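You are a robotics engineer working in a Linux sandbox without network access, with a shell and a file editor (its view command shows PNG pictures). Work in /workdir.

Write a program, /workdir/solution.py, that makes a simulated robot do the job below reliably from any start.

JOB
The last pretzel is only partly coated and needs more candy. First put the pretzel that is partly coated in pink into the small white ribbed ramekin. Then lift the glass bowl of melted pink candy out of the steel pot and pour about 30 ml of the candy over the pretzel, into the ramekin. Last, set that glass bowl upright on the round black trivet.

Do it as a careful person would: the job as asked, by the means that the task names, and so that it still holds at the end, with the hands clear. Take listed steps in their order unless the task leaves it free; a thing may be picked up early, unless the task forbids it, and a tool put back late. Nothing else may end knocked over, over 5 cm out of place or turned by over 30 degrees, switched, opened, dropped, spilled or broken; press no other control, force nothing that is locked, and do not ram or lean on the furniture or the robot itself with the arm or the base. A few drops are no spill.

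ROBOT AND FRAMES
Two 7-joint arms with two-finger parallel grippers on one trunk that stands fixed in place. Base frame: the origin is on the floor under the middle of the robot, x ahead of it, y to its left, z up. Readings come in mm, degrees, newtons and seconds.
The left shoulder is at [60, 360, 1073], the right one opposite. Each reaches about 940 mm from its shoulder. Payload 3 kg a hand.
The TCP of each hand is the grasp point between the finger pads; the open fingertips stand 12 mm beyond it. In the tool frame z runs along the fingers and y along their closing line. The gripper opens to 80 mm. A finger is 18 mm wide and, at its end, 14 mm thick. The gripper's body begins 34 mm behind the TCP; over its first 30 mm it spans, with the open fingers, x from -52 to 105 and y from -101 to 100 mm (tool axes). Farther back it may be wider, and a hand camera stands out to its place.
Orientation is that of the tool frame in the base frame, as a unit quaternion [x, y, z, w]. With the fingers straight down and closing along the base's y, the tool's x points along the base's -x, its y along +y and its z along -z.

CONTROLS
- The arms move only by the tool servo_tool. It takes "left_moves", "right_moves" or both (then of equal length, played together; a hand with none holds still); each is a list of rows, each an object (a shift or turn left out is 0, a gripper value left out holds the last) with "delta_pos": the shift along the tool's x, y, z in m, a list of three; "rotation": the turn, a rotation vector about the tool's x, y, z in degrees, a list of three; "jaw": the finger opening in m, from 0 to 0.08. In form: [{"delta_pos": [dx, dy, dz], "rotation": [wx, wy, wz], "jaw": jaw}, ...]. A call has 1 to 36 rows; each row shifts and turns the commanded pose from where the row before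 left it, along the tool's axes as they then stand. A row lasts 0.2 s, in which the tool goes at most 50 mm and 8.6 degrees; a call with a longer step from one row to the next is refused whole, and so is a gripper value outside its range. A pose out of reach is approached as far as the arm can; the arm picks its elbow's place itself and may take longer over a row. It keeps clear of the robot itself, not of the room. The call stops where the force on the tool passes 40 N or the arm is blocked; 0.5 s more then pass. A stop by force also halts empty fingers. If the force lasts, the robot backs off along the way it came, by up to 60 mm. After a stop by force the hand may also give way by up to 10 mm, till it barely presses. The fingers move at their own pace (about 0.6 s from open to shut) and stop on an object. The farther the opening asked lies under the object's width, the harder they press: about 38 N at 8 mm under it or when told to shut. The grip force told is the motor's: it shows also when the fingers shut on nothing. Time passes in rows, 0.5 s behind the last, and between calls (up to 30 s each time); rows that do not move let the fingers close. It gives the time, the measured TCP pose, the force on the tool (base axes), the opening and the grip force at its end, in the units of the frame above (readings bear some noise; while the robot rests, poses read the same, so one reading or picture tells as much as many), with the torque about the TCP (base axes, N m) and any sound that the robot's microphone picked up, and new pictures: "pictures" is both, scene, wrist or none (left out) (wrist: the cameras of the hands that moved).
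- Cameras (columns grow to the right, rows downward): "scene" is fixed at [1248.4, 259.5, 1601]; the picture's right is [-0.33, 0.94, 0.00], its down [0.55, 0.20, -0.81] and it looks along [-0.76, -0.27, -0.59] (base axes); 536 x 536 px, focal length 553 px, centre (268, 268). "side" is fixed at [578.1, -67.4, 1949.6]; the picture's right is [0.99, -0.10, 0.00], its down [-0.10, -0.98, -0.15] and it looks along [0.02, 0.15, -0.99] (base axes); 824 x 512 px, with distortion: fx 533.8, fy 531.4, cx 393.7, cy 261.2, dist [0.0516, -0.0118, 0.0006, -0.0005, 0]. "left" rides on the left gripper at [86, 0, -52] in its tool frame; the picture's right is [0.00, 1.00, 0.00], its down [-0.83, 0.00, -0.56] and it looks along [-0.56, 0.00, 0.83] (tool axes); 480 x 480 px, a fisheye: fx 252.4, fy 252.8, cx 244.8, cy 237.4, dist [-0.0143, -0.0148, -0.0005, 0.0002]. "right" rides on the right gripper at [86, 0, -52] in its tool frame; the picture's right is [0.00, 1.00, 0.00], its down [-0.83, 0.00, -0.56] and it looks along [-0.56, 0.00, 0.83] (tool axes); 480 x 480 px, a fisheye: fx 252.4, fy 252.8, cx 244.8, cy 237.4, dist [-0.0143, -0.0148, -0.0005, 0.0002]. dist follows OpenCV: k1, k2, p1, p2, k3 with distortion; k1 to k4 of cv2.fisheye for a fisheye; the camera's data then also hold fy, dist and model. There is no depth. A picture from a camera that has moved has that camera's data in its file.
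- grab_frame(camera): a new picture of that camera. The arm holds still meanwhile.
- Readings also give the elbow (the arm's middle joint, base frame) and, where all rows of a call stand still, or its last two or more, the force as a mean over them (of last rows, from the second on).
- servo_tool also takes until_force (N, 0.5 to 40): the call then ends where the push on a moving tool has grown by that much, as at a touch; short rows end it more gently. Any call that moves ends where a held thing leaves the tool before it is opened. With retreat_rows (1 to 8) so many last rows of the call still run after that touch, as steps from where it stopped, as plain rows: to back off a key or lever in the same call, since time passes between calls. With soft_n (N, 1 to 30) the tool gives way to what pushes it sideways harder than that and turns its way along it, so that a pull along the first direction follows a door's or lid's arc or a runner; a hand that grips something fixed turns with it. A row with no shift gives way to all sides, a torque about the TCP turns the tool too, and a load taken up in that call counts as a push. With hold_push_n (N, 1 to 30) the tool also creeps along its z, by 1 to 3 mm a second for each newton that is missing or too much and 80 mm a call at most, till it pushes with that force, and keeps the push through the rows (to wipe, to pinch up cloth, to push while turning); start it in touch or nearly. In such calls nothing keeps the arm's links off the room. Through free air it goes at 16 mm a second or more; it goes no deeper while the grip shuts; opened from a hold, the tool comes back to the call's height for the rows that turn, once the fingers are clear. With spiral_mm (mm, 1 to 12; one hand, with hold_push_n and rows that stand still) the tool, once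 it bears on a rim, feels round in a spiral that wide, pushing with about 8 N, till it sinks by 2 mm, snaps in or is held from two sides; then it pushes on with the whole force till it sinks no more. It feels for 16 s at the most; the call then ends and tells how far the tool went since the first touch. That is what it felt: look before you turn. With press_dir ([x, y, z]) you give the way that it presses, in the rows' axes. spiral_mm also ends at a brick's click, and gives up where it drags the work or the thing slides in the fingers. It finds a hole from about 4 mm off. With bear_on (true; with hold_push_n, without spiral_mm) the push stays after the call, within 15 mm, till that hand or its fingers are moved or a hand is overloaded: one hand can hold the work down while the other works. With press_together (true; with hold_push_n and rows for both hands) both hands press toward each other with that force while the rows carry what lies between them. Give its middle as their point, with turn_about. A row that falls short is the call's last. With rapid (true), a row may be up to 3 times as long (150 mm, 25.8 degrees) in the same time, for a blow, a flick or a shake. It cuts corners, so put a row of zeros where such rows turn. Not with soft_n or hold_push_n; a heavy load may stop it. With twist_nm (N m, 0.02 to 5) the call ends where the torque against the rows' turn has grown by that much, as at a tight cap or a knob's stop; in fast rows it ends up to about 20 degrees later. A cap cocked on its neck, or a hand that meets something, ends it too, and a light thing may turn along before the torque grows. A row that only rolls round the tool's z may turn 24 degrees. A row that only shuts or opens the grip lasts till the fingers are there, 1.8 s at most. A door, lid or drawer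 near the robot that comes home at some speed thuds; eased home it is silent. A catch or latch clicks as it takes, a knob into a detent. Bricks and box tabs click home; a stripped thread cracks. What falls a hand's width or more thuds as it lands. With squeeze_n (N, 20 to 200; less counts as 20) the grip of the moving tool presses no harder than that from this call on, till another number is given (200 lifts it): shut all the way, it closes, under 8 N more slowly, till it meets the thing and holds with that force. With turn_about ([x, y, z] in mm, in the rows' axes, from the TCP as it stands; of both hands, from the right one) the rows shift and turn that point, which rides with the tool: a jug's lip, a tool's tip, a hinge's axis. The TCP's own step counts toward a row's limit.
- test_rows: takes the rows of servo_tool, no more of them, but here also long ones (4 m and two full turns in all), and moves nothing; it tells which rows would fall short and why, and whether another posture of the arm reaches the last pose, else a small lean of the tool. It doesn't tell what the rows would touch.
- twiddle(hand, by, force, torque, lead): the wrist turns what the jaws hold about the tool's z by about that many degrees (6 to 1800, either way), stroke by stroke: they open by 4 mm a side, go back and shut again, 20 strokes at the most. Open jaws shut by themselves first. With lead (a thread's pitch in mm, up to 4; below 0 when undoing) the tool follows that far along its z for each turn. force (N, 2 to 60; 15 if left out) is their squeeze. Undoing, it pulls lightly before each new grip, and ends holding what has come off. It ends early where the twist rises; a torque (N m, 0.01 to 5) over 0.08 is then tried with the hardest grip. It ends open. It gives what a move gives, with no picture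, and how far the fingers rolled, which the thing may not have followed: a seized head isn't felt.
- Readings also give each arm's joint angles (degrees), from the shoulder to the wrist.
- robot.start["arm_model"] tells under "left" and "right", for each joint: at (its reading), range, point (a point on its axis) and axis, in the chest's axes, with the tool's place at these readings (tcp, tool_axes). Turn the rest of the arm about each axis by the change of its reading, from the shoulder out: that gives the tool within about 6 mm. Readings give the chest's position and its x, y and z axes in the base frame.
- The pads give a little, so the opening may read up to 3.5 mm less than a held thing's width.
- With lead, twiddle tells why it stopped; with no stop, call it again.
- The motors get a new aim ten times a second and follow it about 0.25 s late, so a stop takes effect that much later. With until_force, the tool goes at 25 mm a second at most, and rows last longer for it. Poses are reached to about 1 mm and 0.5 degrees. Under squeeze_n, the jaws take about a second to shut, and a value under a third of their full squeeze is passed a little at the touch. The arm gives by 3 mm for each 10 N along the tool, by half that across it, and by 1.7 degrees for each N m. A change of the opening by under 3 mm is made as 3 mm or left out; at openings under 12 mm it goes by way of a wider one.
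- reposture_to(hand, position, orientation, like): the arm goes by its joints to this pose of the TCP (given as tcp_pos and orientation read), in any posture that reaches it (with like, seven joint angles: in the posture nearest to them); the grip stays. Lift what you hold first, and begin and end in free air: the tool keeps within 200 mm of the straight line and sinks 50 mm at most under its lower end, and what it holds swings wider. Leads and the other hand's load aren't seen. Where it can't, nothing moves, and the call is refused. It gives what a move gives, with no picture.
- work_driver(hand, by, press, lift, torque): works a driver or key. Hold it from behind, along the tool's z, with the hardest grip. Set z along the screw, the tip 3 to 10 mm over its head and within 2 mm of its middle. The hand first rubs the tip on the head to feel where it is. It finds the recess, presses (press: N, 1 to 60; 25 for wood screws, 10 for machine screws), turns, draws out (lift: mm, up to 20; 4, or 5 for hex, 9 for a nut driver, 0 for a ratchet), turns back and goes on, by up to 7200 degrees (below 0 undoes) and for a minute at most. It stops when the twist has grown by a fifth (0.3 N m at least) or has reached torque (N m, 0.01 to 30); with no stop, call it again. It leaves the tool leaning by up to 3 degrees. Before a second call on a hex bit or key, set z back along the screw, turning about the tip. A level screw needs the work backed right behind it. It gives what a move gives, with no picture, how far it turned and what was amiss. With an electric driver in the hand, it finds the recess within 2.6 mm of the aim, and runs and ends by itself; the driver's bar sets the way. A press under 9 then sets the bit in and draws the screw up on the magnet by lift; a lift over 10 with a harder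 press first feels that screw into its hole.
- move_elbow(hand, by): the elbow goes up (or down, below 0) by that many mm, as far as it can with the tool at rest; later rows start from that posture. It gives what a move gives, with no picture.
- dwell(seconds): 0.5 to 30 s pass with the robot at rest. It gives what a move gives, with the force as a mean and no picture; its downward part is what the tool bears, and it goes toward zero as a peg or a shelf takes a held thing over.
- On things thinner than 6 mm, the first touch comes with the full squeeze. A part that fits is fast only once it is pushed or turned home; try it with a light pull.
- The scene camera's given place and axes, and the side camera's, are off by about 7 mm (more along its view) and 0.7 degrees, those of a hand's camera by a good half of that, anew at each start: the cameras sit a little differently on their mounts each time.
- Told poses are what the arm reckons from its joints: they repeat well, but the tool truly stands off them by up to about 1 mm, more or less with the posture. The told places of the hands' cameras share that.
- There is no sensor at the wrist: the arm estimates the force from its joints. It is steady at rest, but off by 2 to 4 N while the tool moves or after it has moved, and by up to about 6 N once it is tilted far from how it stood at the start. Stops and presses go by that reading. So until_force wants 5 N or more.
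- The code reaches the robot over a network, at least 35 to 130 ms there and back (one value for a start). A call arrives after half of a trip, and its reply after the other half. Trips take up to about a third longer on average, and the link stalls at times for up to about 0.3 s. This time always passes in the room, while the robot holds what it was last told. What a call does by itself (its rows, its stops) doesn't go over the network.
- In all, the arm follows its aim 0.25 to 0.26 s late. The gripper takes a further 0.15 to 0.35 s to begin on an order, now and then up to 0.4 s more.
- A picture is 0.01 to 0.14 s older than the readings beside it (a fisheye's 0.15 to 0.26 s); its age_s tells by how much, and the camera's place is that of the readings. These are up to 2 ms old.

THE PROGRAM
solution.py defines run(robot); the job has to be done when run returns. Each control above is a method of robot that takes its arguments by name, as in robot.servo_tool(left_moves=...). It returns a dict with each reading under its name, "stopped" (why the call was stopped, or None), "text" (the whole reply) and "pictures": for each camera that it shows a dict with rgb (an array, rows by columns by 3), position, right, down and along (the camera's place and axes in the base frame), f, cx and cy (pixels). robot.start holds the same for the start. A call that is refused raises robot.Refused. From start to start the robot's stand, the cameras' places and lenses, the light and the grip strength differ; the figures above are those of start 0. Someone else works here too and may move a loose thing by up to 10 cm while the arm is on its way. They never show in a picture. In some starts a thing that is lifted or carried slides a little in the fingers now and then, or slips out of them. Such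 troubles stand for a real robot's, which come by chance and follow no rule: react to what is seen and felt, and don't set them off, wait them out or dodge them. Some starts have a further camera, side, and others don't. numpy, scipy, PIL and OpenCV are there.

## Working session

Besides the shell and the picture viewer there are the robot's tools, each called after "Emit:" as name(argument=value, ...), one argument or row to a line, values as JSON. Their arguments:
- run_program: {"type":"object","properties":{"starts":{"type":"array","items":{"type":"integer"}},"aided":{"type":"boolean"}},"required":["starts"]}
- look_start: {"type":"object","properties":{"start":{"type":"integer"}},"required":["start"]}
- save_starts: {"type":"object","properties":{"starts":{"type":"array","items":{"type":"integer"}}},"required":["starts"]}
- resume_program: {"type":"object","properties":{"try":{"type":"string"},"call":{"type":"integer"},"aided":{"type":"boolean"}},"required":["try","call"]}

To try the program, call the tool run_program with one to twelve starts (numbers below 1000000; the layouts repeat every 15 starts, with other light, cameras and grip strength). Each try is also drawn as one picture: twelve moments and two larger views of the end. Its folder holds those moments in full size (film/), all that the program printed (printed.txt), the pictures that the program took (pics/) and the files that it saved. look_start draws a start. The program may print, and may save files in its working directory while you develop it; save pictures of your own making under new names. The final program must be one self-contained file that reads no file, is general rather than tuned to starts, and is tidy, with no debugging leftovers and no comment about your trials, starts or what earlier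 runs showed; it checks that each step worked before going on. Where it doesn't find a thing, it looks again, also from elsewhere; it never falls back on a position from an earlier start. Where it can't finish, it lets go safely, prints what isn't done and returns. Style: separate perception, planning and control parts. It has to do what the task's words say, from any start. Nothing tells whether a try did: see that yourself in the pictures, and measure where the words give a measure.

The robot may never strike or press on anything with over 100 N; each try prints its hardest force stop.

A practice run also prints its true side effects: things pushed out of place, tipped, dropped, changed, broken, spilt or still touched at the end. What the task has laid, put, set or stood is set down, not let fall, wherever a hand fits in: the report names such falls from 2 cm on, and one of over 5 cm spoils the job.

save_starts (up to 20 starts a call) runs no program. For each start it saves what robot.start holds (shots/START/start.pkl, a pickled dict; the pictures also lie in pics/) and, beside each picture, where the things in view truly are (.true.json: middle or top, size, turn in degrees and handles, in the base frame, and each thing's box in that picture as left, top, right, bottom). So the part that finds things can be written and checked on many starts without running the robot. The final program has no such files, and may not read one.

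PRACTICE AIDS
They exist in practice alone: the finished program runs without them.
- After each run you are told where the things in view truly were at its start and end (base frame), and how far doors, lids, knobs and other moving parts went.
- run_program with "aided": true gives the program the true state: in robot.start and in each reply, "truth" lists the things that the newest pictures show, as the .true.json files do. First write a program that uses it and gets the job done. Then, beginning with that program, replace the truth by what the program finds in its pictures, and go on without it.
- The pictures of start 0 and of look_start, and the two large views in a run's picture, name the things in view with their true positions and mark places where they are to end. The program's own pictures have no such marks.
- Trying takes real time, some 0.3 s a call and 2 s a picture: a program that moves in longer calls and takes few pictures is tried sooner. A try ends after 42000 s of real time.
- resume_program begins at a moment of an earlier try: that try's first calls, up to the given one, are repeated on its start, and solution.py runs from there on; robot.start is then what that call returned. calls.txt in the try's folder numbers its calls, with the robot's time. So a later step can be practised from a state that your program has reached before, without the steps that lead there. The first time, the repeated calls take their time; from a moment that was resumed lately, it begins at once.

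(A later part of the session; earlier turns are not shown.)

View /workdir/v/a.png

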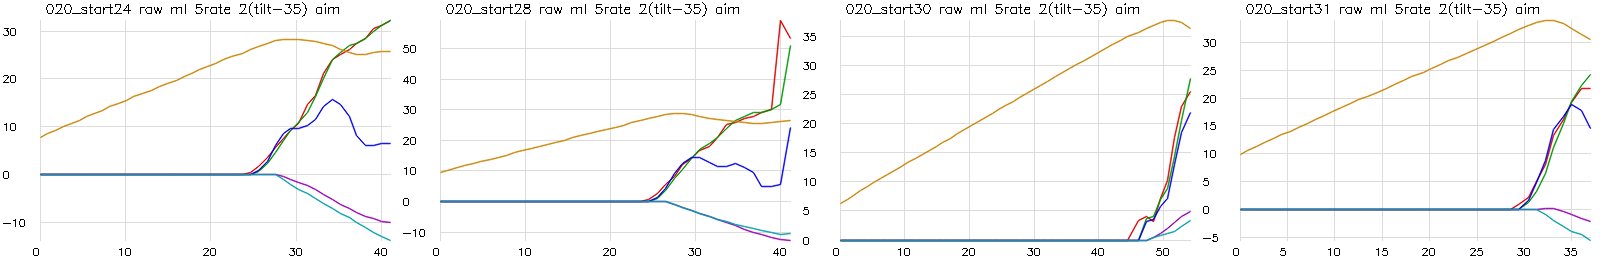

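```bash
cd /workdir; ls; ls src dev runs; wc -l src/*; cat dev/build.sh; cat src/00_head* src/10_cam*
```

```text
__pycache__
dev
pics
runs
shots
solution.py
src
start0
summ.py
v
dev:
base.py
build.sh
cam.py
e1.py
e10.py
e2.py
e3.py
e4.py
e5.py
e6.py
e7.py
e8.py
e9.py
hold.py
lg.sh
mont.py
mounts.pkl
pourplot.py
pz.py
slipdata.py
t.py
u.py
wrap.py

runs:
002_start1
003_start1
004_start1
005_start1
005_start10
005_start16
005_start4
006_start1
007_start1
008_start1
009_start1
010_start1
011_start1
012_start0
012_start13
012_start19
012_start2
012_start3
012_start5
012_start7
012_start9
013_start20
013_start21
013_start22
014_start23
014_start24
014_start25
014_start26
014_start27
014_start28
014_start29
014_start30
015_start24
016_start24
017_start28
018_start24
018_start25
018_start28
018_start30
019_start24
020_start24
020_start28
020_start30
020_start31

src:
00_head.py
10_cam.py
20_things.py
24_held.py
25_candy.py
30_plan.py
40_control.py
50_job.py
  102 src/00_head.py
  205 src/10_cam.py
  154 src/20_things.py
   45 src/24_held.py
   55 src/25_candy.py
  198 src/30_plan.py
  103 src/40_control.py
  440 src/50_job.py
 1302 total
#!/bin/bash
# usage: build.sh [extra python]   (no argument: the final program)
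cd /workdir; cat src/[0-9]*.py > solution.py
if [ $# -gt 0 ]; then cat dev/wrap.py >> solution.py; echo "DEV = {}" >> solution.py; echo -e "$1" >> solution.py; fi
python3 -m py_compile solution.py && wc -l solution.py
"""Put the pretzel into the ramekin, pour 30 ml of candy over it and set the bowl on the trivet.

Lengths are in mm and angles in degrees, in the robot's base frame unless a name says otherwise.
The file has five parts: geometry, perception, planning, control and the job itself.
"""
from dataclasses import dataclass, replace

import cv2
import numpy as np
from scipy import ndimage
from scipy.optimize import least_squares
from scipy.spatial.transform import Rotation
from scipy.stats import theilslopes

# ======================================================================================
# Geometry
# ======================================================================================

UP = np.array([0.0, 0.0, 1.0])
DOWN = np.diag([-1.0, 1.0, -1.0])  # tool axes with the fingers pointing straight down
EYE_IN_TOOL = np.array([86.0, 0.0, -52.0])
EYE_AXES = np.array([[0, 1, 0], [-0.8263, 0, -0.5632], [-0.5632, 0, 0.8263]])  # right, down, along
FINGER_TIP = 12.0  # how far the fingertips stand beyond the TCP

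# Sizes of the things; heights count from the counter.
TRIVET_RADIUS, TRIVET_TOP = 90.0, 17.0
PRETZEL_THICKNESS = 12.0
RAMEKIN_TOP, RAMEKIN_DEPTH = 45.0, 39.0
RAMEKIN_MOUTH, RAMEKIN_FLOOR = 40.0, 35.0  # inner radii
POT_REACH, POT_TOP = 152.0, 146.0  # with its handles
STEAMER_TOP = 135.0
BOWL_RIM_IN_POT = 161.0
BOWL_RADIUS, BOWL_WALL, BOWL_HEIGHT = 75.0, 67.5, 74.0  # outside of the rim, middle of the wall


def unit(v):
    v = np.asarray(v, float)
    return v / np.linalg.norm(v)


def turn(axis, degrees):
    return rotation_matrix(unit(axis) * degrees)


def heading(azimuth):
    """Level unit vector(s) at that azimuth."""
    a = np.radians(azimuth)
    return np.stack([np.cos(a), np.sin(a), np.zeros_like(a)], -1)


def azimuth_of(v):
    return float(np.degrees(np.arctan2(v[1], v[0])))


def wrap(degrees):
    return (degrees + 180.0) % 360.0 - 180.0


def at(xy, z):
    return np.array([xy[0], xy[1], z], float)


def level_distance(a, b):
    return float(np.hypot(a[0] - b[0], a[1] - b[1]))


def circle(radius, z, count=36):
    return radius * heading(np.linspace(0.0, 360.0, count, endpoint=False)) + z * UP


def rotation_vector(matrix):
    return Rotation.from_matrix(matrix).as_rotvec(degrees=True)


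def rotation_matrix(vector):
    return Rotation.from_rotvec(vector, degrees=True).as_matrix()


@dataclass(frozen=True)
class Pose:
    pos: np.ndarray
    axes: np.ndarray

    def __matmul__(self, inner):
        return Pose(self.place(inner.pos), self.axes @ inner.axes)

    def inverse(self):
        return Pose(-self.pos @ self.axes, self.axes.T)

    def place(self, points):
        return self.pos + np.asarray(points, float) @ self.axes.T

    def shifted(self, by):
        return Pose(self.pos + by, self.axes)

    def distance(self, other):
        return float(np.linalg.norm(self.pos - other.pos))

    def angle(self, other):
        return float(np.linalg.norm(rotation_vector(self.axes.T @ other.axes)))


# ======================================================================================
# Perception: cameras
# ======================================================================================


class Camera:
    """A picture with its lens and place; `mount` corrects the place (shift and turn in its own axes)."""

    def __init__(self, picture, mount=None, gap=None):
        self.gap = gap
        self.rgb = np.asarray(picture["rgb"])
        self.pos = np.array(picture["position"], float)
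        self.axes = Rotation.from_matrix([picture["right"], picture["down"], picture["along"]]).as_matrix()
        self.tool = Pose(self.pos, self.axes.T @ EYE_AXES) @ Pose(-EYE_IN_TOOL, np.eye(3))
        if mount is not None:
            self.pos = self.pos + mount[:3] @ self.axes
            self.axes = rotation_matrix(mount[3:]) @ self.axes
        self.focal = np.array([picture["f"], picture.get("fy", picture["f"])], float)
        self.middle = np.array([picture["cx"], picture["cy"]], float)
        self.fisheye = picture.get("model") == "fisheye"
        self.dist = np.array(picture.get("dist", np.zeros(5)), float)
        self._free = self._tones = None

    def _fisheye_gain(self, angle):
        k, a2 = self.dist, angle * angle
        return 1 + a2 * (k[0] + a2 * (k[1] + a2 * (k[2] + a2 * k[3])))

    def _radial_gain(self, r2):
        k = self.dist
        return 1 + r2 * (k[0] + r2 * (k[1] + r2 * k[4]))

    def project(self, points):
        q = (np.asarray(points, float) - self.pos) @ self.axes.T
        if self.fisheye:
            r = np.hypot(q[..., 0], q[..., 1]) + 1e-9
            angle = np.minimum(np.arctan2(r, q[..., 2]), 1.6)
            flat = q[..., :2] * (angle * self._fisheye_gain(angle) / r)[..., None]
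        else:
            flat = q[..., :2] / np.maximum(q[..., 2:], 1e-3)
            flat = flat * self._radial_gain(np.minimum((flat * flat).sum(-1), 2.0))[..., None]
        return flat * self.focal + self.middle

    def rays(self, pixels):
        seen = (np.asarray(pixels, float) - self.middle) / self.focal
        if self.fisheye:
            bent = np.linalg.norm(seen, axis=-1) + 1e-9
            angle = bent
            for _ in range(8):
                angle = bent / self._fisheye_gain(angle)
            q = np.concatenate([seen * (np.sin(angle) / bent)[..., None], np.cos(angle)[..., None]], -1)
        else:
            flat = seen
            for _ in range(8):
                flat = seen / self._radial_gain((flat * flat).sum(-1, keepdims=True))
            q = np.concatenate([flat, np.ones_like(flat[..., :1])], -1)
            q /= np.linalg.norm(q, axis=-1, keepdims=True)
        return q @ self.axes

    def on_level(self, pixels, z):
        rays = self.rays(pixels)
        return self.pos + rays * ((z - self.pos[2]) / rays[..., 2])[..., None]

    @property
    def free(self):
        """Mask of the pixels that show the room, not the lens's rim or the camera's own hand."""
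        if self._free is None:
            rows, cols = self.rgb.shape[:2]
            free = np.ones((rows, cols), np.uint8)
            if self.gap is not None:
                pixels = np.dstack(np.meshgrid(np.arange(cols), np.arange(rows)))
                rays = self.rays(pixels)
                in_tool = rays @ self.tool.axes
                free[rays @ self.axes[2] < np.cos(np.radians(61))] = 0
                free[np.arctan2(-in_tool[..., 0], in_tool[..., 2]) > np.radians(68)] = 0
                for side in (-1, 1):
                    finger = [(x * half, side * (self.gap / 2 + y), z) for x in (-1, 1)
                              for half, z, thick in ((10, 13, 15), (13, -8, 23), (22, -34, 52)) for y in (-1, thick)]
                    outline = self.project(self.tool.place(finger))
                    cv2.fillConvexPoly(free, cv2.convexHull(np.round(outline).astype(np.int32)), 0)
            self._free = free
        return self._free

    @property
    def tones(self):
        """Per pixel: log brightness (0 for the room's white), redness and yellowness, free of colour cast."""
        if self._tones is None:
            logs = np.log(cv2.GaussianBlur(self.rgb.astype(np.float32), (0, 0), 0.6) + 8)
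            tones = np.dstack([logs.mean(-1), logs[..., 0] - logs[..., 1], logs[..., 1] - logs[..., 2]])
            greys = tones[(self.free > 0) & (np.abs(tones[..., 1:]) < 0.2).all(-1) & (self.rgb.max(-1) < 253)]
            if len(greys):
                tones -= np.median(greys[greys[:, 0] >= np.percentile(greys[:, 0], 70)], axis=0)
            self._tones = tones
        return self._tones

    def sample(self, points, image=None):
        """Tones (or values of another image) at a 2-D array of points, and which of these are in view."""
        pixels = self.project(points).astype(np.float32)
        values = cv2.remap(self.tones if image is None else image, pixels, None, cv2.INTER_LINEAR)
        return values, cv2.remap(self.free, pixels, None, cv2.INTER_NEAREST) > 0


class Plan:
    """A square grid on a level plane; a picture mapped on it shows that plane from straight above."""

    def __init__(self, middle, reach, step):
        self.step, self.z = step, middle[2]
        ticks = np.arange(-reach, reach + step / 2, step)
        self.origin = np.array(middle[:2], float) + ticks[0]
        x, y = np.meshgrid(middle[0] + ticks, middle[1] + ticks, indexing="ij")
        self.points = np.dstack([x, y, np.full_like(x, self.z)])

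    def place(self, cell):
        xy = self.origin + np.asarray(cell, float) * self.step
        return np.concatenate([xy, np.full_like(xy[..., :1], self.z)], -1)


# ======================================================================================
# Perception: the mounts of the hand cameras and the height of the counter
# ======================================================================================


def _texture(camera, plan):
    """Fine grain of the plane as this camera sees it, and where it is seen well."""
    grey = np.log(camera.rgb.astype(np.float32).mean(-1) + 20)
    values, seen = camera.sample(plan.points, cv2.GaussianBlur(grey, (0, 0), 0.6))
    sight = plan.points - camera.pos
    seen &= -sight[..., 2] > 0.55 * np.linalg.norm(sight, axis=-1)
    grain = cv2.GaussianBlur(values, (0, 0), 1.5 / plan.step) - cv2.GaussianBlur(values, (0, 0), 6 / plan.step)
    return np.clip(grain, -0.12, 0.12), seen


def _peak(score, row, col):
    """Sub-cell place of a maximum."""
    def offset(a, b, c):
        return 0.5 * (a - c) / min(a - 2 * b + c, -1e-9)
    return np.array([row + offset(*score[row - 1:row + 2, col]), col + offset(*score[row, col - 1:col + 2])])


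def _matches(cameras, plan, search):
    """Pixel pairs that show the same patch of the plane: (first camera, second camera, pixels, pixels)."""
    views = [_texture(c, plan) for c in cameras]
    half, search = int(20 / plan.step), int(search / plan.step)
    box = np.ones((2 * half + 1,) * 2, np.uint8)
    whole = [cv2.erode(seen.astype(np.uint8), box) > 0 for _, seen in views]
    ticks = range(half + search, plan.points.shape[0] - half - search, half)
    found = []
    for i in range(len(cameras)):
        for j in range(i):
            pairs = []
            for r in ticks:
                for c in ticks:
                    if not (whole[i][r, c] and whole[j][r, c]):
                        continue
                    patch = views[i][0][r - half:r + half + 1, c - half:c + half + 1]
                    wide = half + search
                    area = views[j][0][r - wide:r + wide + 1, c - wide:c + wide + 1]
                    score = cv2.matchTemplate(area, patch, cv2.TM_CCOEFF_NORMED)
                    row, col = np.unravel_index(score.argmax(), score.shape)
                    rival = score.copy()
                    rival[max(row - 3, 0):row + 4, max(col - 3, 0):col + 4] = -1
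                    inside = 0 < row < 2 * search and 0 < col < 2 * search
                    if inside and score[row, col] > max(0.6, rival.max() + 0.12):
                        pairs.append([(r, c), _peak(score, row, col) + (r - search, c - search)])
            if pairs:
                spots = plan.place(np.array(pairs, float))
                found.append((i, j, cameras[i].project(spots[:, 0]), cameras[j].project(spots[:, 1])))
    return found


def find_counter(cameras, middle):
    """Height of the level plane on which the pictures agree best."""
    def agreement(z):
        plan = Plan(at(middle, z), 300, 3.0)
        views = [_texture(c, plan) for c in cameras]
        return sum((a * b)[seen_a & seen_b].sum()
                   for i, (a, seen_a) in enumerate(views) for b, seen_b in views[:i])
    return max(np.arange(700.0, cameras[0].pos[2] - 150, 5.0), key=agreement)


def calibrate(pictures, gap, middle, counter):
    """Mount correction and counter height that make one hand's pictures agree on the counter's grain.

    Returns them with the number of patches that agree.
    """
    prior = np.array([4.0, 4.0, 4.0, 0.4, 0.4, 0.4])
    mount, agreeing = np.zeros(6), 0
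    for search in (26, 9):
        cameras = [Camera(p, mount, gap) for p in pictures]
        found = _matches(cameras, Plan(at(middle, counter), 380, 1.5), search)
        if not found:
            return np.zeros(6), counter, 0

        def misfit(x):
            trial = [Camera(p, x[:6]) for p in pictures]
            return np.concatenate([(trial[i].on_level(a, x[6]) - trial[j].on_level(b, x[6]))[:, :2]
                                   for i, j, a, b in found])

        x = np.append(mount, counter)
        for scale in (4.0, 1.5, 0.6):
            x = least_squares(lambda x: np.append(misfit(x), 0.7 * x[:6] / prior), x, loss="cauchy", f_scale=scale).x
        mount, counter = x[:6], x[6]
        agreeing = int((np.linalg.norm(misfit(x), axis=1) < 1.2).sum())
    return mount, counter, agreeing
```

```bash
cd /workdir; cat src/20_things* src/24_held* src/25_candy*
```

```text
# ======================================================================================
# Perception: the things of the job
# ======================================================================================

LIGHT, RED, YELLOW = 0, 1, 2  # channels of Camera.tones


@dataclass(frozen=True)
class Ring:
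    """A level circular edge: across it, outward, a mix of the tones changes by at least `contrast`."""
    radius: float
    mix: tuple
    contrast: float
    width: float  # half the distance over which it changes


RAMEKIN_RIM = Ring(41.0, (1, 0, 0), 0.15, 2.0)
TRIVET_RIM = Ring(TRIVET_RADIUS, (1, 0, 0), 0.40, 3.0)
CANDY_SHORE = Ring(64.0, (0, 0.5, 1), -0.10, 2.5)
STEAMER_RIM = Ring(102.3, (1, 0, 0), 0.25, 2.2)


def _ring_votes(camera, plan, ring):
    """For each cell of the plan, how much of such a ring around it the picture shows (0 to 1)."""
    tones, seen = camera.sample(plan.points)
    pad = int((ring.radius + 2 * ring.width) / plan.step) + 2
    tone = np.pad(np.where(seen, tones @ ring.mix, np.nan), pad, constant_values=np.nan)
    size = seen.shape[0]

    def shifted(offset):
        r, c = np.round(offset[:2] / plan.step).astype(int) + pad
        return tone[r:r + size, c:c + size]

    votes, count = np.zeros(seen.shape), np.zeros(seen.shape)
    for way in heading(np.arange(0.0, 360.0, 7.5)):
        change = shifted(way * (ring.radius + ring.width)) - shifted(way * (ring.radius - ring.width))
        votes += np.nan_to_num(np.clip(change / ring.contrast, -1, 1))
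        count += np.isfinite(change)
    return votes / np.maximum(count, 36)


def _ring_edges(camera, middle, ring, search):
    """Pixels on the ring's edge, sought along spokes within `search` of where it is expected."""
    ways = heading(np.arange(0.0, 360.0, 4.0))
    radii = ring.radius + np.arange(-search - 4, search + 4.1, 0.25)
    tones, seen = camera.sample(middle + ways[:, None] * radii[:, None])
    slope = ndimage.gaussian_filter1d(tones @ ring.mix / ring.contrast, 2 * ring.width, axis=1, order=1)
    slope = ndimage.uniform_filter1d(slope, 3, axis=0, mode="wrap")[:, 16:-16] * 8 * ring.width
    best = slope.argmax(1)
    good = seen.all(1) & (slope.max(1) > 0.5) & (best > 0) & (best < slope.shape[1] - 1)
    return camera.project(middle + ways[good] * radii[best[good] + 16, None])


def fit_ring(cameras, guess, ring, free_height=0.01, free_radius=0.3):
    """Middle of the ring near `guess` and the share of its edge that was found."""
    x = np.append(guess, ring.radius)
    prior, slack = x[2:].copy(), np.array([free_height, free_radius])
    for search in (1.3 * ring.width, ring.width, ring.width):
        edges = [_ring_edges(c, x[:3], replace(ring, radius=x[3]), search) for c in cameras]
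        if sum(len(e) for e in edges) < 20:
            return x[:3], 0.0

        def misfit(x):
            spots = np.concatenate([c.on_level(e, x[2]) for c, e in zip(cameras, edges)])
            return np.linalg.norm(spots - x[:3], axis=1) - x[3]

        x = least_squares(lambda x: np.append(misfit(x), (x[2:] - prior) / slack), x, loss="soft_l1", f_scale=0.5).x
    return x[:3], float((np.abs(misfit(x)) < 0.6 * ring.width).sum()) / (90 * len(cameras))


def _likeliest_ring(camera, middle, reach, ring):
    """The vote for the best such ring within `reach` of `middle`, and its place."""
    plan = Plan(middle, reach + ring.radius + 10, 1.5)
    votes = cv2.blur(_ring_votes(camera, plan, ring), (2, 2), anchor=(0, 0))
    votes[np.linalg.norm(plan.points - middle, axis=-1) > reach] = 0
    cell = np.unravel_index(votes.argmax(), votes.shape)
    return votes[cell], plan.place(np.add(cell, 0.5))


def _find_ring(camera, middle, reach, ring, least_vote, least_share):
    vote, place = _likeliest_ring(camera, middle, reach, ring)
    if vote < least_vote:
        return None
    place, share = fit_ring([camera], place, ring, free_height=1.0)
    return place if share >= least_share else None


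def find_ramekin(camera, near, reach, counter):
    """Middle of the ramekin's rim."""
    rim = _find_ring(camera, at(near, counter + RAMEKIN_TOP), reach, RAMEKIN_RIM, 0.62, 0.5)
    if rim is None:
        return None
    tones, seen = camera.sample(rim + circle(RAMEKIN_RIM.radius + 2, 0)[None])
    white = (tones[..., LIGHT] > -0.6) & (np.abs(tones[..., RED]) < 0.1)
    return rim if white[seen].mean() > 0.55 else None


def find_trivet(camera, near, reach, counter):
    """Middle of the trivet's top."""
    return _find_ring(camera, at(near, counter + TRIVET_TOP), reach, TRIVET_RIM, 0.5, 0.45)


def find_pot(camera, bowl, counter):
    """Middle of the steamer's rim around the bowl."""
    return _find_ring(camera, at(bowl, counter + STEAMER_TOP), 30, STEAMER_RIM, 0.5, 0.4)


def find_candy(camera, near, reach, bottom, fills=(12, 22, 32, 42)):
    """Middle of the candy's surface, near one of these heights over a bowl's foot that is at `bottom`."""
    vote, place = max((_likeliest_ring(camera, at(near, bottom + fill), reach, CANDY_SHORE) for fill in fills),
                      key=lambda found: found[0])
    if vote < 0.45:
        return None
    place, share = fit_ring([camera], place, CANDY_SHORE, free_height=10 if len(fills) > 1 else 1)
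    return place if share > 0.45 else None


def is_pink(tones):
    return (tones[..., RED] > 0.19) & (tones[..., YELLOW] < 0.16)


def is_dough(tones):
    return (tones[..., RED] > 0.19) & (tones[..., YELLOW] > 0.2)


@dataclass(frozen=True)
class Pretzel:
    pos: np.ndarray
    azimuth: float  # of its length, from the bare end to the coated one


def find_pretzel(camera, near, reach, z):
    """The partly coated pretzel: a blob of its size with a pink and a brown part, lying at that height."""
    plan = Plan(at(near, z), reach + 40, 0.5 if reach < 80 else 1.0)
    tones, seen = camera.sample(plan.points)
    coat, dough = is_pink(tones) & seen, is_dough(tones) & seen
    coloured = ((tones[..., RED] > 0.19) & seen).astype(np.uint8)
    size = int(2.5 / plan.step) | 1
    labels, _ = ndimage.label(cv2.morphologyEx(coloured, cv2.MORPH_OPEN, np.ones((size, size), np.uint8)))
    cell, found = plan.step ** 2, []
    for label in np.flatnonzero(np.bincount(labels.ravel())[1:] * cell > 450) + 1:
        blob = labels == label
        pink, brown = plan.points[blob & coat], plan.points[blob & dough]
        if len(pink) * cell < 300 or len(brown) * cell < 25:
            continue
        azimuth = azimuth_of(pink.mean(0) - brown.mean(0))
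        axes = turn(UP, azimuth)
        low, high = np.percentile(plan.points[blob] @ axes, [0.5, 99.5], axis=0)
        length, width = (high - low)[:2]
        if 32 < length < 66 and 22 < width < 52:
            found.append(Pretzel(axes @ (low + high) / 2, azimuth))
    return min(found, key=lambda pretzel: level_distance(pretzel.pos, near), default=None)


# ======================================================================================
# Perception: the bowl in the hand
# ======================================================================================

# The bowl's frame lies in the middle of its rim, with x toward the grip, y toward the spout and z up.
# In the holding hand's camera the pink ends at these arcs: radius, height, azimuths, pink above (1) or below (-1).
BOWL_BORDERS = [(65.0, -4.5, (-35, -100), 1),  # top of the rim
                (74.0, -6.0, (-35, -100), -1),  # its underside
                (66.0, -63.0, (-10, -60), 1)]  # the foot
FIRM_GAP = 5.8  # opening of a firm grip on the bowl's wall
GIVE_PER_MM = 3.0  # how far the bowl has turned between the pads for each mm that it prises them apart


def _border_contrast(camera, hold, slips, border):
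    """For each slip, how clearly the picture shows the border where that slip puts it (0 to 1)."""
    radius, z, azimuths, pink_side = border
    points = radius * heading(np.linspace(*azimuths, 24)) + z * UP
    here, along, pinkward = (camera.project((camera.tool @ hold).place(p))
                             for p in (points, points @ turn(UP, 1), points + pink_side * UP))
    across = (along - here)[:, ::-1] * [1, -1]
    across *= (5 * np.sign((across * (pinkward - here)).sum(1)) / np.linalg.norm(across, axis=1))[:, None]
    turns = rotation_matrix(slips[:, [0, 2, 1]] * [1, 0, 1])
    in_tool = np.einsum("sij,pj->spi", turns, hold.place(points)) + slips[:, None, 2:] * UP
    pixels = camera.project(camera.tool.place(in_tool))
    redness = cv2.GaussianBlur(np.clip((camera.tones[..., RED] - 0.03) / 0.19, 0, 1), (0, 0), 2.5)
    inner, outer, free = (cv2.remap(image, (pixels + way * across).astype(np.float32), None, cv2.INTER_LINEAR)
                          for image, way in ((redness, 1), (redness, -1), (camera.free, 0)))
    return ((inner - outer) * free).mean(1)


def measure_hold(camera, usual):
    """The bowl's pose in the tool frame, from the picture and the opening of the hand that holds it.

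    From its `usual` pose the bowl may have dipped and twisted between the pads and slid along the fingers.
    Its weight dips it while it is level and twists it once it is tilted.
    """
    tilt = np.degrees(np.arcsin(abs((camera.tool @ usual).axes[2, 1])))
    give = GIVE_PER_MM * max(camera.gap - FIRM_GAP, 0) * heading(min(2 * tilt, 80.0))[:2]
    slips = np.mgrid[-4.5:5:1.5, -4.5:5:1.5, -5:20].reshape(3, -1).T + np.append(give, 0)
    score = sum(_border_contrast(camera, usual, slips, border) for border in BOWL_BORDERS)
    score -= 0.1 * np.linalg.norm(slips[:, :2] - give, axis=1) + 0.005 * np.abs(slips[:, 2])
    dip, twist, slide = slips[score.argmax()] if score.max() > 0.4 else (*give, 0.0)
    return Pose(slide * UP, rotation_matrix([dip, 0.0, twist])) @ usual


# ======================================================================================
# Perception: the candy in the ramekin
# ======================================================================================

YIELD_LENGTH = 2.0  # thick candy stands sqrt(2 * this * d) high at a distance d from its free edge
PRETZEL_ML = 5.0


@dataclass(frozen=True)
class Mound:
    ml: float
    middle: np.ndarray  # of its mass, from the middle of the ramekin


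def measure_mound(camera, rim):
    """The candy poured so far: its height everywhere follows from where its edge is seen."""
    flat = Plan(np.zeros(3), RAMEKIN_FLOOR + 28, 0.5).points  # floor and wall, unrolled
    outward = np.linalg.norm(flat, axis=-1) + 1e-9
    height = np.maximum(outward - RAMEKIN_FLOOR, 0)
    radius = outward - height * (1 - (RAMEKIN_MOUTH - 1 - RAMEKIN_FLOOR) / RAMEKIN_DEPTH)
    inside = flat * (radius / outward)[..., None] + height[..., None] * UP
    points = rim + inside - RAMEKIN_DEPTH * UP
    tones, seen = camera.sample(points)
    sight = camera.pos - points
    mouth = points + sight * ((rim[2] - points[..., 2]) / sight[..., 2])[..., None]
    seen &= np.linalg.norm(mouth - rim, axis=-1) < RAMEKIN_MOUTH - 1.5

    nearest = ndimage.distance_transform_edt(~seen, return_distances=False, return_indices=True)
    pink = ((tones[..., RED] > 0.24)[tuple(nearest)] & (height < 27)).astype(np.uint8)
    pink = cv2.morphologyEx(pink, cv2.MORPH_CLOSE, np.ones((7, 7), np.uint8))
    pink = cv2.morphologyEx(pink, cv2.MORPH_OPEN, cv2.getStructuringElement(cv2.MORPH_ELLIPSE, (21, 21)))
    outlines, _ = cv2.findContours(pink, cv2.RETR_EXTERNAL, cv2.CHAIN_APPROX_NONE)
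    if not outlines:
        return Mound(0.0, np.zeros(3))
    outline = max(outlines, key=cv2.contourArea)
    cols, rows = outline[::2, 0].T
    edge = inside[rows, cols][seen[rows, cols]]
    covered = cv2.drawContours(np.zeros_like(pink), [outline], 0, 1, -1) > 0
    floor = flat[::2, ::2][(covered & (height == 0))[::2, ::2]]
    if len(edge) < 15 or len(floor) < 100:
        return Mound(0.0, np.zeros(3))
    distance = np.linalg.norm(floor[:, None, :2] - edge[:, :2], axis=-1)
    depth = np.sqrt((2 * YIELD_LENGTH * distance + edge[:, 2] ** 2).min(1))
    return Mound(max(depth.sum() / 1000 - PRETZEL_ML, 0.0), np.average(floor, axis=0, weights=depth))


def trend(readings):
    """Present value and growth per second of (time, value) readings; a stray one among them is outvoted."""
    times, values = np.array(readings[-6:]).T
    if len(times) < 4:
        return float(np.median(values)), 0.0
    rate = max(theilslopes(values, times)[0], 0.0)
    return float(np.median(values + rate * (times[-1] - times))), rate
```

```bash
cd /workdir; cat src/30_plan* src/40_control*
```

```text
# ======================================================================================
# Planning
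# ======================================================================================

SHOULDER = {"left": np.array([60.0, 360.0, 1073.0]), "right": np.array([60.0, -360.0, 1073.0])}
MIDDLE_YAW = {"left": -54.0, "right": 56.0}  # the wrist rolls about 160 degrees to either side of this
HAND_LENGTH, WRIST_OFFSET, ARM_LENGTH = 207.0, 88.0, 700.0

SPOUT = np.array([0.0, BOWL_RADIUS, 0.0])  # bowl frame: middle of the rim, x to the grip, y to the spout
THROW = 10.0  # how far beyond the spout the candy lands
READY_TILT, STEEPEST_TILT = 15.0, 75.0
USUAL_SAG = 5.5  # how far the bowl dips in a grip on its rim
BOWL_OUTLINE = np.concatenate([circle(BOWL_RADIUS, 0), circle(66, -58), circle(52, -BOWL_HEIGHT)])
HAND_OUTLINE = np.array([(x, y, z) for x in (-52, 25, 105) for y in (-100, 0, 100) for z in (-34, -64)], float)


def spare_reach(side, pose):
    """How much farther the arm could stretch at this pose of its tool."""
    fingers = pose.axes[:, 2]
    arm = SHOULDER[side] - (pose.pos - HAND_LENGTH * fingers)
    along = arm @ fingers
    return ARM_LENGTH - np.hypot(along, np.linalg.norm(arm - along * fingers) - WRIST_OFFSET)


def hand_down(pos, yaw, lean=0.0):
    return Pose(np.asarray(pos, float), turn(UP, yaw) @ turn([0, 1, 0], lean) @ DOWN)


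def _yaw_and_lean(side, axes):
    _, _, z, w = Rotation.from_matrix(axes @ DOWN).as_quat()
    yaw = MIDDLE_YAW[side] + wrap(2 * np.degrees(np.arctan2(z, w)) - MIDDLE_YAW[side])
    return yaw, rotation_vector(turn(UP, -yaw) @ axes @ DOWN)


def path(side, start, goal, step=45.0, spin=8.0):
    """Poses of a straight move with a soft start and end, yawing the way round that the wrist allows."""
    (yaw, lean), (to_yaw, to_lean) = _yaw_and_lean(side, start.axes), _yaw_and_lean(side, goal.axes)
    span = max(start.distance(goal) / step, (abs(to_yaw - yaw) + np.linalg.norm(to_lean - lean)) / spin)
    count = int(np.ceil(span)) + (2 if span > 1 else 1)
    pace = np.minimum(np.minimum(np.arange(1, count + 1), np.arange(count, 0, -1)), 3)
    return [Pose(start.pos + share * (goal.pos - start.pos),
                 turn(UP, yaw + share * (to_yaw - yaw)) @ rotation_matrix(lean + share * (to_lean - lean)) @ DOWN)
            for share in np.cumsum(pace) / pace.sum()]


def parked(side, yaw):
    """Hand down in front of its shoulder, clear of everything, where the wrist has room to turn."""
    return hand_down(SHOULDER[side] + [420, 0, 110], np.clip(yaw, MIDDLE_YAW[side] - 135, MIDDLE_YAW[side] + 135))


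def route(side, start, goal):
    """Way points for an empty hand; it makes a long turn at its parking place."""
    yaws = [_yaw_and_lean(side, pose.axes)[0] for pose in (start, goal)]
    return [parked(side, yaw) for yaw in yaws if np.ptp(yaws) > 120] + [goal]


def view_pose(eye, target, down, above=10.0):
    """Tool pose with the camera at `eye` and the target so many degrees above the picture's middle."""
    along = unit(target - eye)
    right = unit(np.cross(down, along))
    along = turn(right, -above) @ along
    axes = Rotation.from_matrix(np.array([right, np.cross(along, right), along]).T @ EYE_AXES).as_matrix()
    return Pose(eye - axes @ EYE_IN_TOOL, axes)


def view_from_above(side, target, height):
    """Tool pose that looks down on the target, from as nearly above it as the arm reaches."""
    for back in np.arange(0.0, 400.0, 20.0):
        eye = target + height * UP + back * unit(at(SHOULDER[side] - target, 0))
        pose = view_pose(eye, target, heading(180.0))
        if spare_reach(side, pose) > 15:
            break
    return pose


def survey_poses(side):
    """Views of the counter in front of one shoulder, differing enough to calibrate that hand's camera."""
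    y, z, way = (250.0, 1210.0, -1) if side == "left" else (-210.0, 1170.0, 1)
    return [hand_down((x, y, z + rise), way * yaw, lean)
            for x, rise, yaw, lean in ((540, 10, 0, 20), (620, -10, 90, 0), (590, -30, 175, 55), (620, 0, 175, 25))]


def search_spots(near):
    """Where to look for a thing: where it was, then around that place."""
    return [near] + [near + 130 * heading(azimuth) for azimuth in (0.0, 90.0, 270.0, 180.0)]


def pretzel_yaw(pretzel):
    """Yaw at which the fingers close across the pretzel's width."""
    return 70 + wrap(2 * (pretzel.azimuth - 70)) / 2


def rim_grips(bowl, pot):
    """Azimuths at which to pinch the bowl's rim, those with the most room beside the pot's wall first."""
    azimuths = [a for a in (70.0, 100.0, 150.0, 200.0) if spare_reach("left", rim_grip(bowl, a).shifted(110 * UP)) > 0]
    return sorted(azimuths, key=lambda a: (bowl - pot) @ heading(a))


def rim_grip(rim, azimuth):
    return hand_down(rim + BOWL_WALL * heading(azimuth), azimuth + 90)


def grip_depth(fill):
    """How far under the rim to grip: deep, but with the fingertips out of the candy."""
    return np.clip(BOWL_HEIGHT - fill - FINGER_TIP - 6, 18, 27)


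def usual_hold(tool, rim, azimuth):
    """The bowl's pose in the tool frame as it is expected once the bowl hangs in the grip."""
    return Pose(np.zeros(3), turn([1, 0, 0], USUAL_SAG)) @ tool.inverse() @ Pose(rim, turn(UP, azimuth))


def level_bowl(rim, azimuth, hold):
    """Tool pose that holds the bowl level, with the grip at that azimuth."""
    return Pose(rim, turn(UP, azimuth)) @ hold.inverse()


def onset_tilt(fill):
    """Tilt at which candy standing that high over the bowl's foot reaches the rim."""
    return 45.0 - 0.9 * (fill - 22.0)


def tilt_step(ml, rate):
    """How much farther to tilt, given the amount poured and the flow in ml a second."""
    if ml < 1.5:
        return 0.35
    return float(np.clip(0.12 + 0.25 * (1.2 - rate), -0.6, 0.35))


@dataclass(frozen=True)
class Pour:
    """A pour to the side of the grip, toward `azimuth`, with the spout kept over one spot."""
    azimuth: float
    rise: float  # room between the bowl and the ramekin's rim

    def bowl(self, target, tilt):
        axes = turn(UP, self.azimuth - 90) @ turn([1, 0, 0], -tilt)
        lowest = ((BOWL_OUTLINE - SPOUT) @ axes.T)[:, 2].min()
        return Pose(target - THROW * heading(self.azimuth) + (self.rise - lowest) * UP - axes @ SPOUT, axes)

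    def tool(self, target, tilt, hold):
        return self.bowl(target, tilt) @ hold.inverse()

    def watch(self, rim):
        """Tool pose from which the other hand sees both the spout and the inside of the ramekin."""
        target = rim - 15 * UP
        for aside in (28.0, 20.0, 10.0):
            eye = target + 185 * (np.cos(np.radians(58)) * heading(self.azimuth + aside) + np.sin(np.radians(58)) * UP)
            pose = view_pose(eye, target, -UP)
            if spare_reach("right", pose) > 10:
                break
        return pose


def _is_free(poses, hold, pot):
    """Whether the left arm reaches all these poses with hand and bowl clear of the pot, whose top is `pot`."""
    outline = np.concatenate([HAND_OUTLINE, hold.place(BOWL_OUTLINE)])
    for pose in poses:
        points = pose.place(outline) - pot
        if spare_reach("left", pose) < 0 or ((np.hypot(*points.T[:2]) < POT_REACH + 10) & (points[:, 2] < 12)).any():
            return False
    return True


def plan_pour(start, hold, rim, pot):
    """A pour into the ramekin and the tool poses that lead to it from `start`, or None."""
    facing = azimuth_of(SHOULDER["left"] - rim) + 88
    carried = (start @ hold).pos
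    for rise in (22.0, 55.0, 95.0):
        for swing in (0, 10, -10, 20, -20, 30, -30, -45, -60):
            pour = Pour(facing + swing, rise)
            tilted = [pour.tool(rim, tilt, hold) for tilt in (READY_TILT, 30, 45, 60)]
            if not _is_free(tilted, hold, pot) or spare_reach("right", pour.watch(rim)) < 0:
                continue
            for back in (0.0, 40.0, 80.0, 120.0, 180.0):
                over = at(pour.bowl(rim, READY_TILT).pos + back * heading(facing - 70), carried[2])
                via = level_bowl(over, pour.azimuth - 90, hold)
                if _is_free(path("left", start, via, 25) + path("left", via, tilted[0], 15), hold, pot):
                    return pour, [via, tilted[0]]
    return None


def trivet_watch(trivet):
    """Tool pose from which the right hand sees the trivet while the left one brings the bowl."""
    eye = trivet + 200 * heading(azimuth_of(SHOULDER["left"] - trivet) + 135) + 260 * UP
    return view_pose(eye, trivet, -UP, above=15)


def plan_set_down(trivet, hold):
    """Tool pose that stands the bowl on the trivet, as near its middle as the arm reaches, or None."""
    facing = azimuth_of(SHOULDER["left"] - trivet)
    for back in np.arange(0.0, 36.0, 5.0):
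        pose = level_bowl(trivet + back * heading(facing) + BOWL_HEIGHT * UP, facing, hold)
        if spare_reach("left", pose.shifted(45 * UP)) > -10:
            return pose
    return None


# ======================================================================================
# Control
# ======================================================================================

LIGHT_GRIP = 13.0  # N
PAD_STIFFNESS = 4.0  # N for each mm that the opening shrinks
LEAST_JAW_STEP = 3.05


class Mishap(Exception):
    """A move or a step did not turn out as planned."""


class Arm:
    """One arm with its gripper and camera. `state` holds the latest readings and is shared by both arms."""

    def __init__(self, robot, side, state):
        self.robot, self.side, self.state = robot, side, state
        self.mount = None

    @property
    def pose(self):
        return Pose(np.array(self.state[f"{self.side}_tcp_pos"], float),
                    Rotation.from_quat(self.state[f"{self.side}_orientation"]).as_matrix())

    @property
    def gap(self):
        return self.state[f"{self.side}_finger_gap"]

    @property
    def squeeze(self):
        return self.state[f"{self.side}_gripper_force"]

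    def _play(self, rows, **options):
        """Runs the rows; returns why they were stopped, if they were."""
        for first in range(0, len(rows), 36):
            self.state.update(self.robot.servo_tool(**{f"{self.side}_moves": rows[first:first + 36]}, **options))
            if self.state["stopped"]:
                break
        return self.state["stopped"]

    def _rows(self, poses, start):
        steps = [before.inverse() @ after for before, after in zip([start] + poses, poses)]
        return [{"delta_pos": (s.pos / 1000).tolist(), "rotation": rotation_vector(s.axes).tolist()} for s in steps]

    def follow(self, poses, start=None, width=None):
        rows = self._rows(poses, start or self.pose)
        if width is not None:
            rows[0]["jaw"] = width / 1000
        stopped = self._play(rows)
        if stopped:
            raise Mishap(f"the {self.side} arm was stopped: {stopped}")

    def move(self, goal, step=45.0, spin=8.0, within=None, width=None):
        """Straight move through free air, opening to `width`; the tool has to arrive `within` that of the goal."""
        self.follow(path(self.side, self.pose, goal, step, spin), width=width)
        if within and (self.pose.distance(goal) > within or self.pose.angle(goal) > within):
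            self.follow(path(self.side, self.pose, goal, step, spin))
            if self.pose.distance(goal) > within or self.pose.angle(goal) > within:
                raise Mishap(f"the {self.side} arm does not reach {np.round(goal.pos)}")

    def travel(self, goal, within=None):
        *way, last = route(self.side, self.pose, goal)
        for pose in way:
            self.move(pose)
        self.move(last, within=within)

    def rise_to(self, z, step=30.0):
        if self.pose.pos[2] < z:
            self.move(Pose(at(self.pose.pos, z), self.pose.axes), step)

    def feel_toward(self, goal, force=6.0, step=2.5):
        """Slow move that ends at the first touch; tells whether there was one."""
        return bool(self._play(self._rows(path(self.side, self.pose, goal, step), self.pose), until_force=force))

    def open(self, width):
        self._play([{"jaw": width / 1000}])

    def shut(self):
        self._play([{"jaw": 0.0}], squeeze_n=200)

    def pinch(self, width, narrowest):
        """Closes from that width in small steps, to a light grip that spares a brittle thing; tells if it has one."""
        while width > narrowest:
            self._play([{"jaw": width / 1000}], squeeze_n=20)
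            if self.squeeze > LIGHT_GRIP - 4:
                return True
            step = (LIGHT_GRIP - self.squeeze) / PAD_STIFFNESS
            if step < LEAST_JAW_STEP:
                self.open(width + LEAST_JAW_STEP)
            width -= min(step, LEAST_JAW_STEP)
        return False

    def look(self):
        """The hand camera's picture, once the hand has come to rest."""
        self._play([{}, {}], pictures="wrist")
        return Camera(self.state["pictures"][self.side], self.mount, self.gap)

    def glance(self):
        """The hand camera's picture at once; for a hand that is at rest already."""
        return Camera(self.robot.grab_frame(camera=self.side)["pictures"][self.side], self.mount, self.gap)
```

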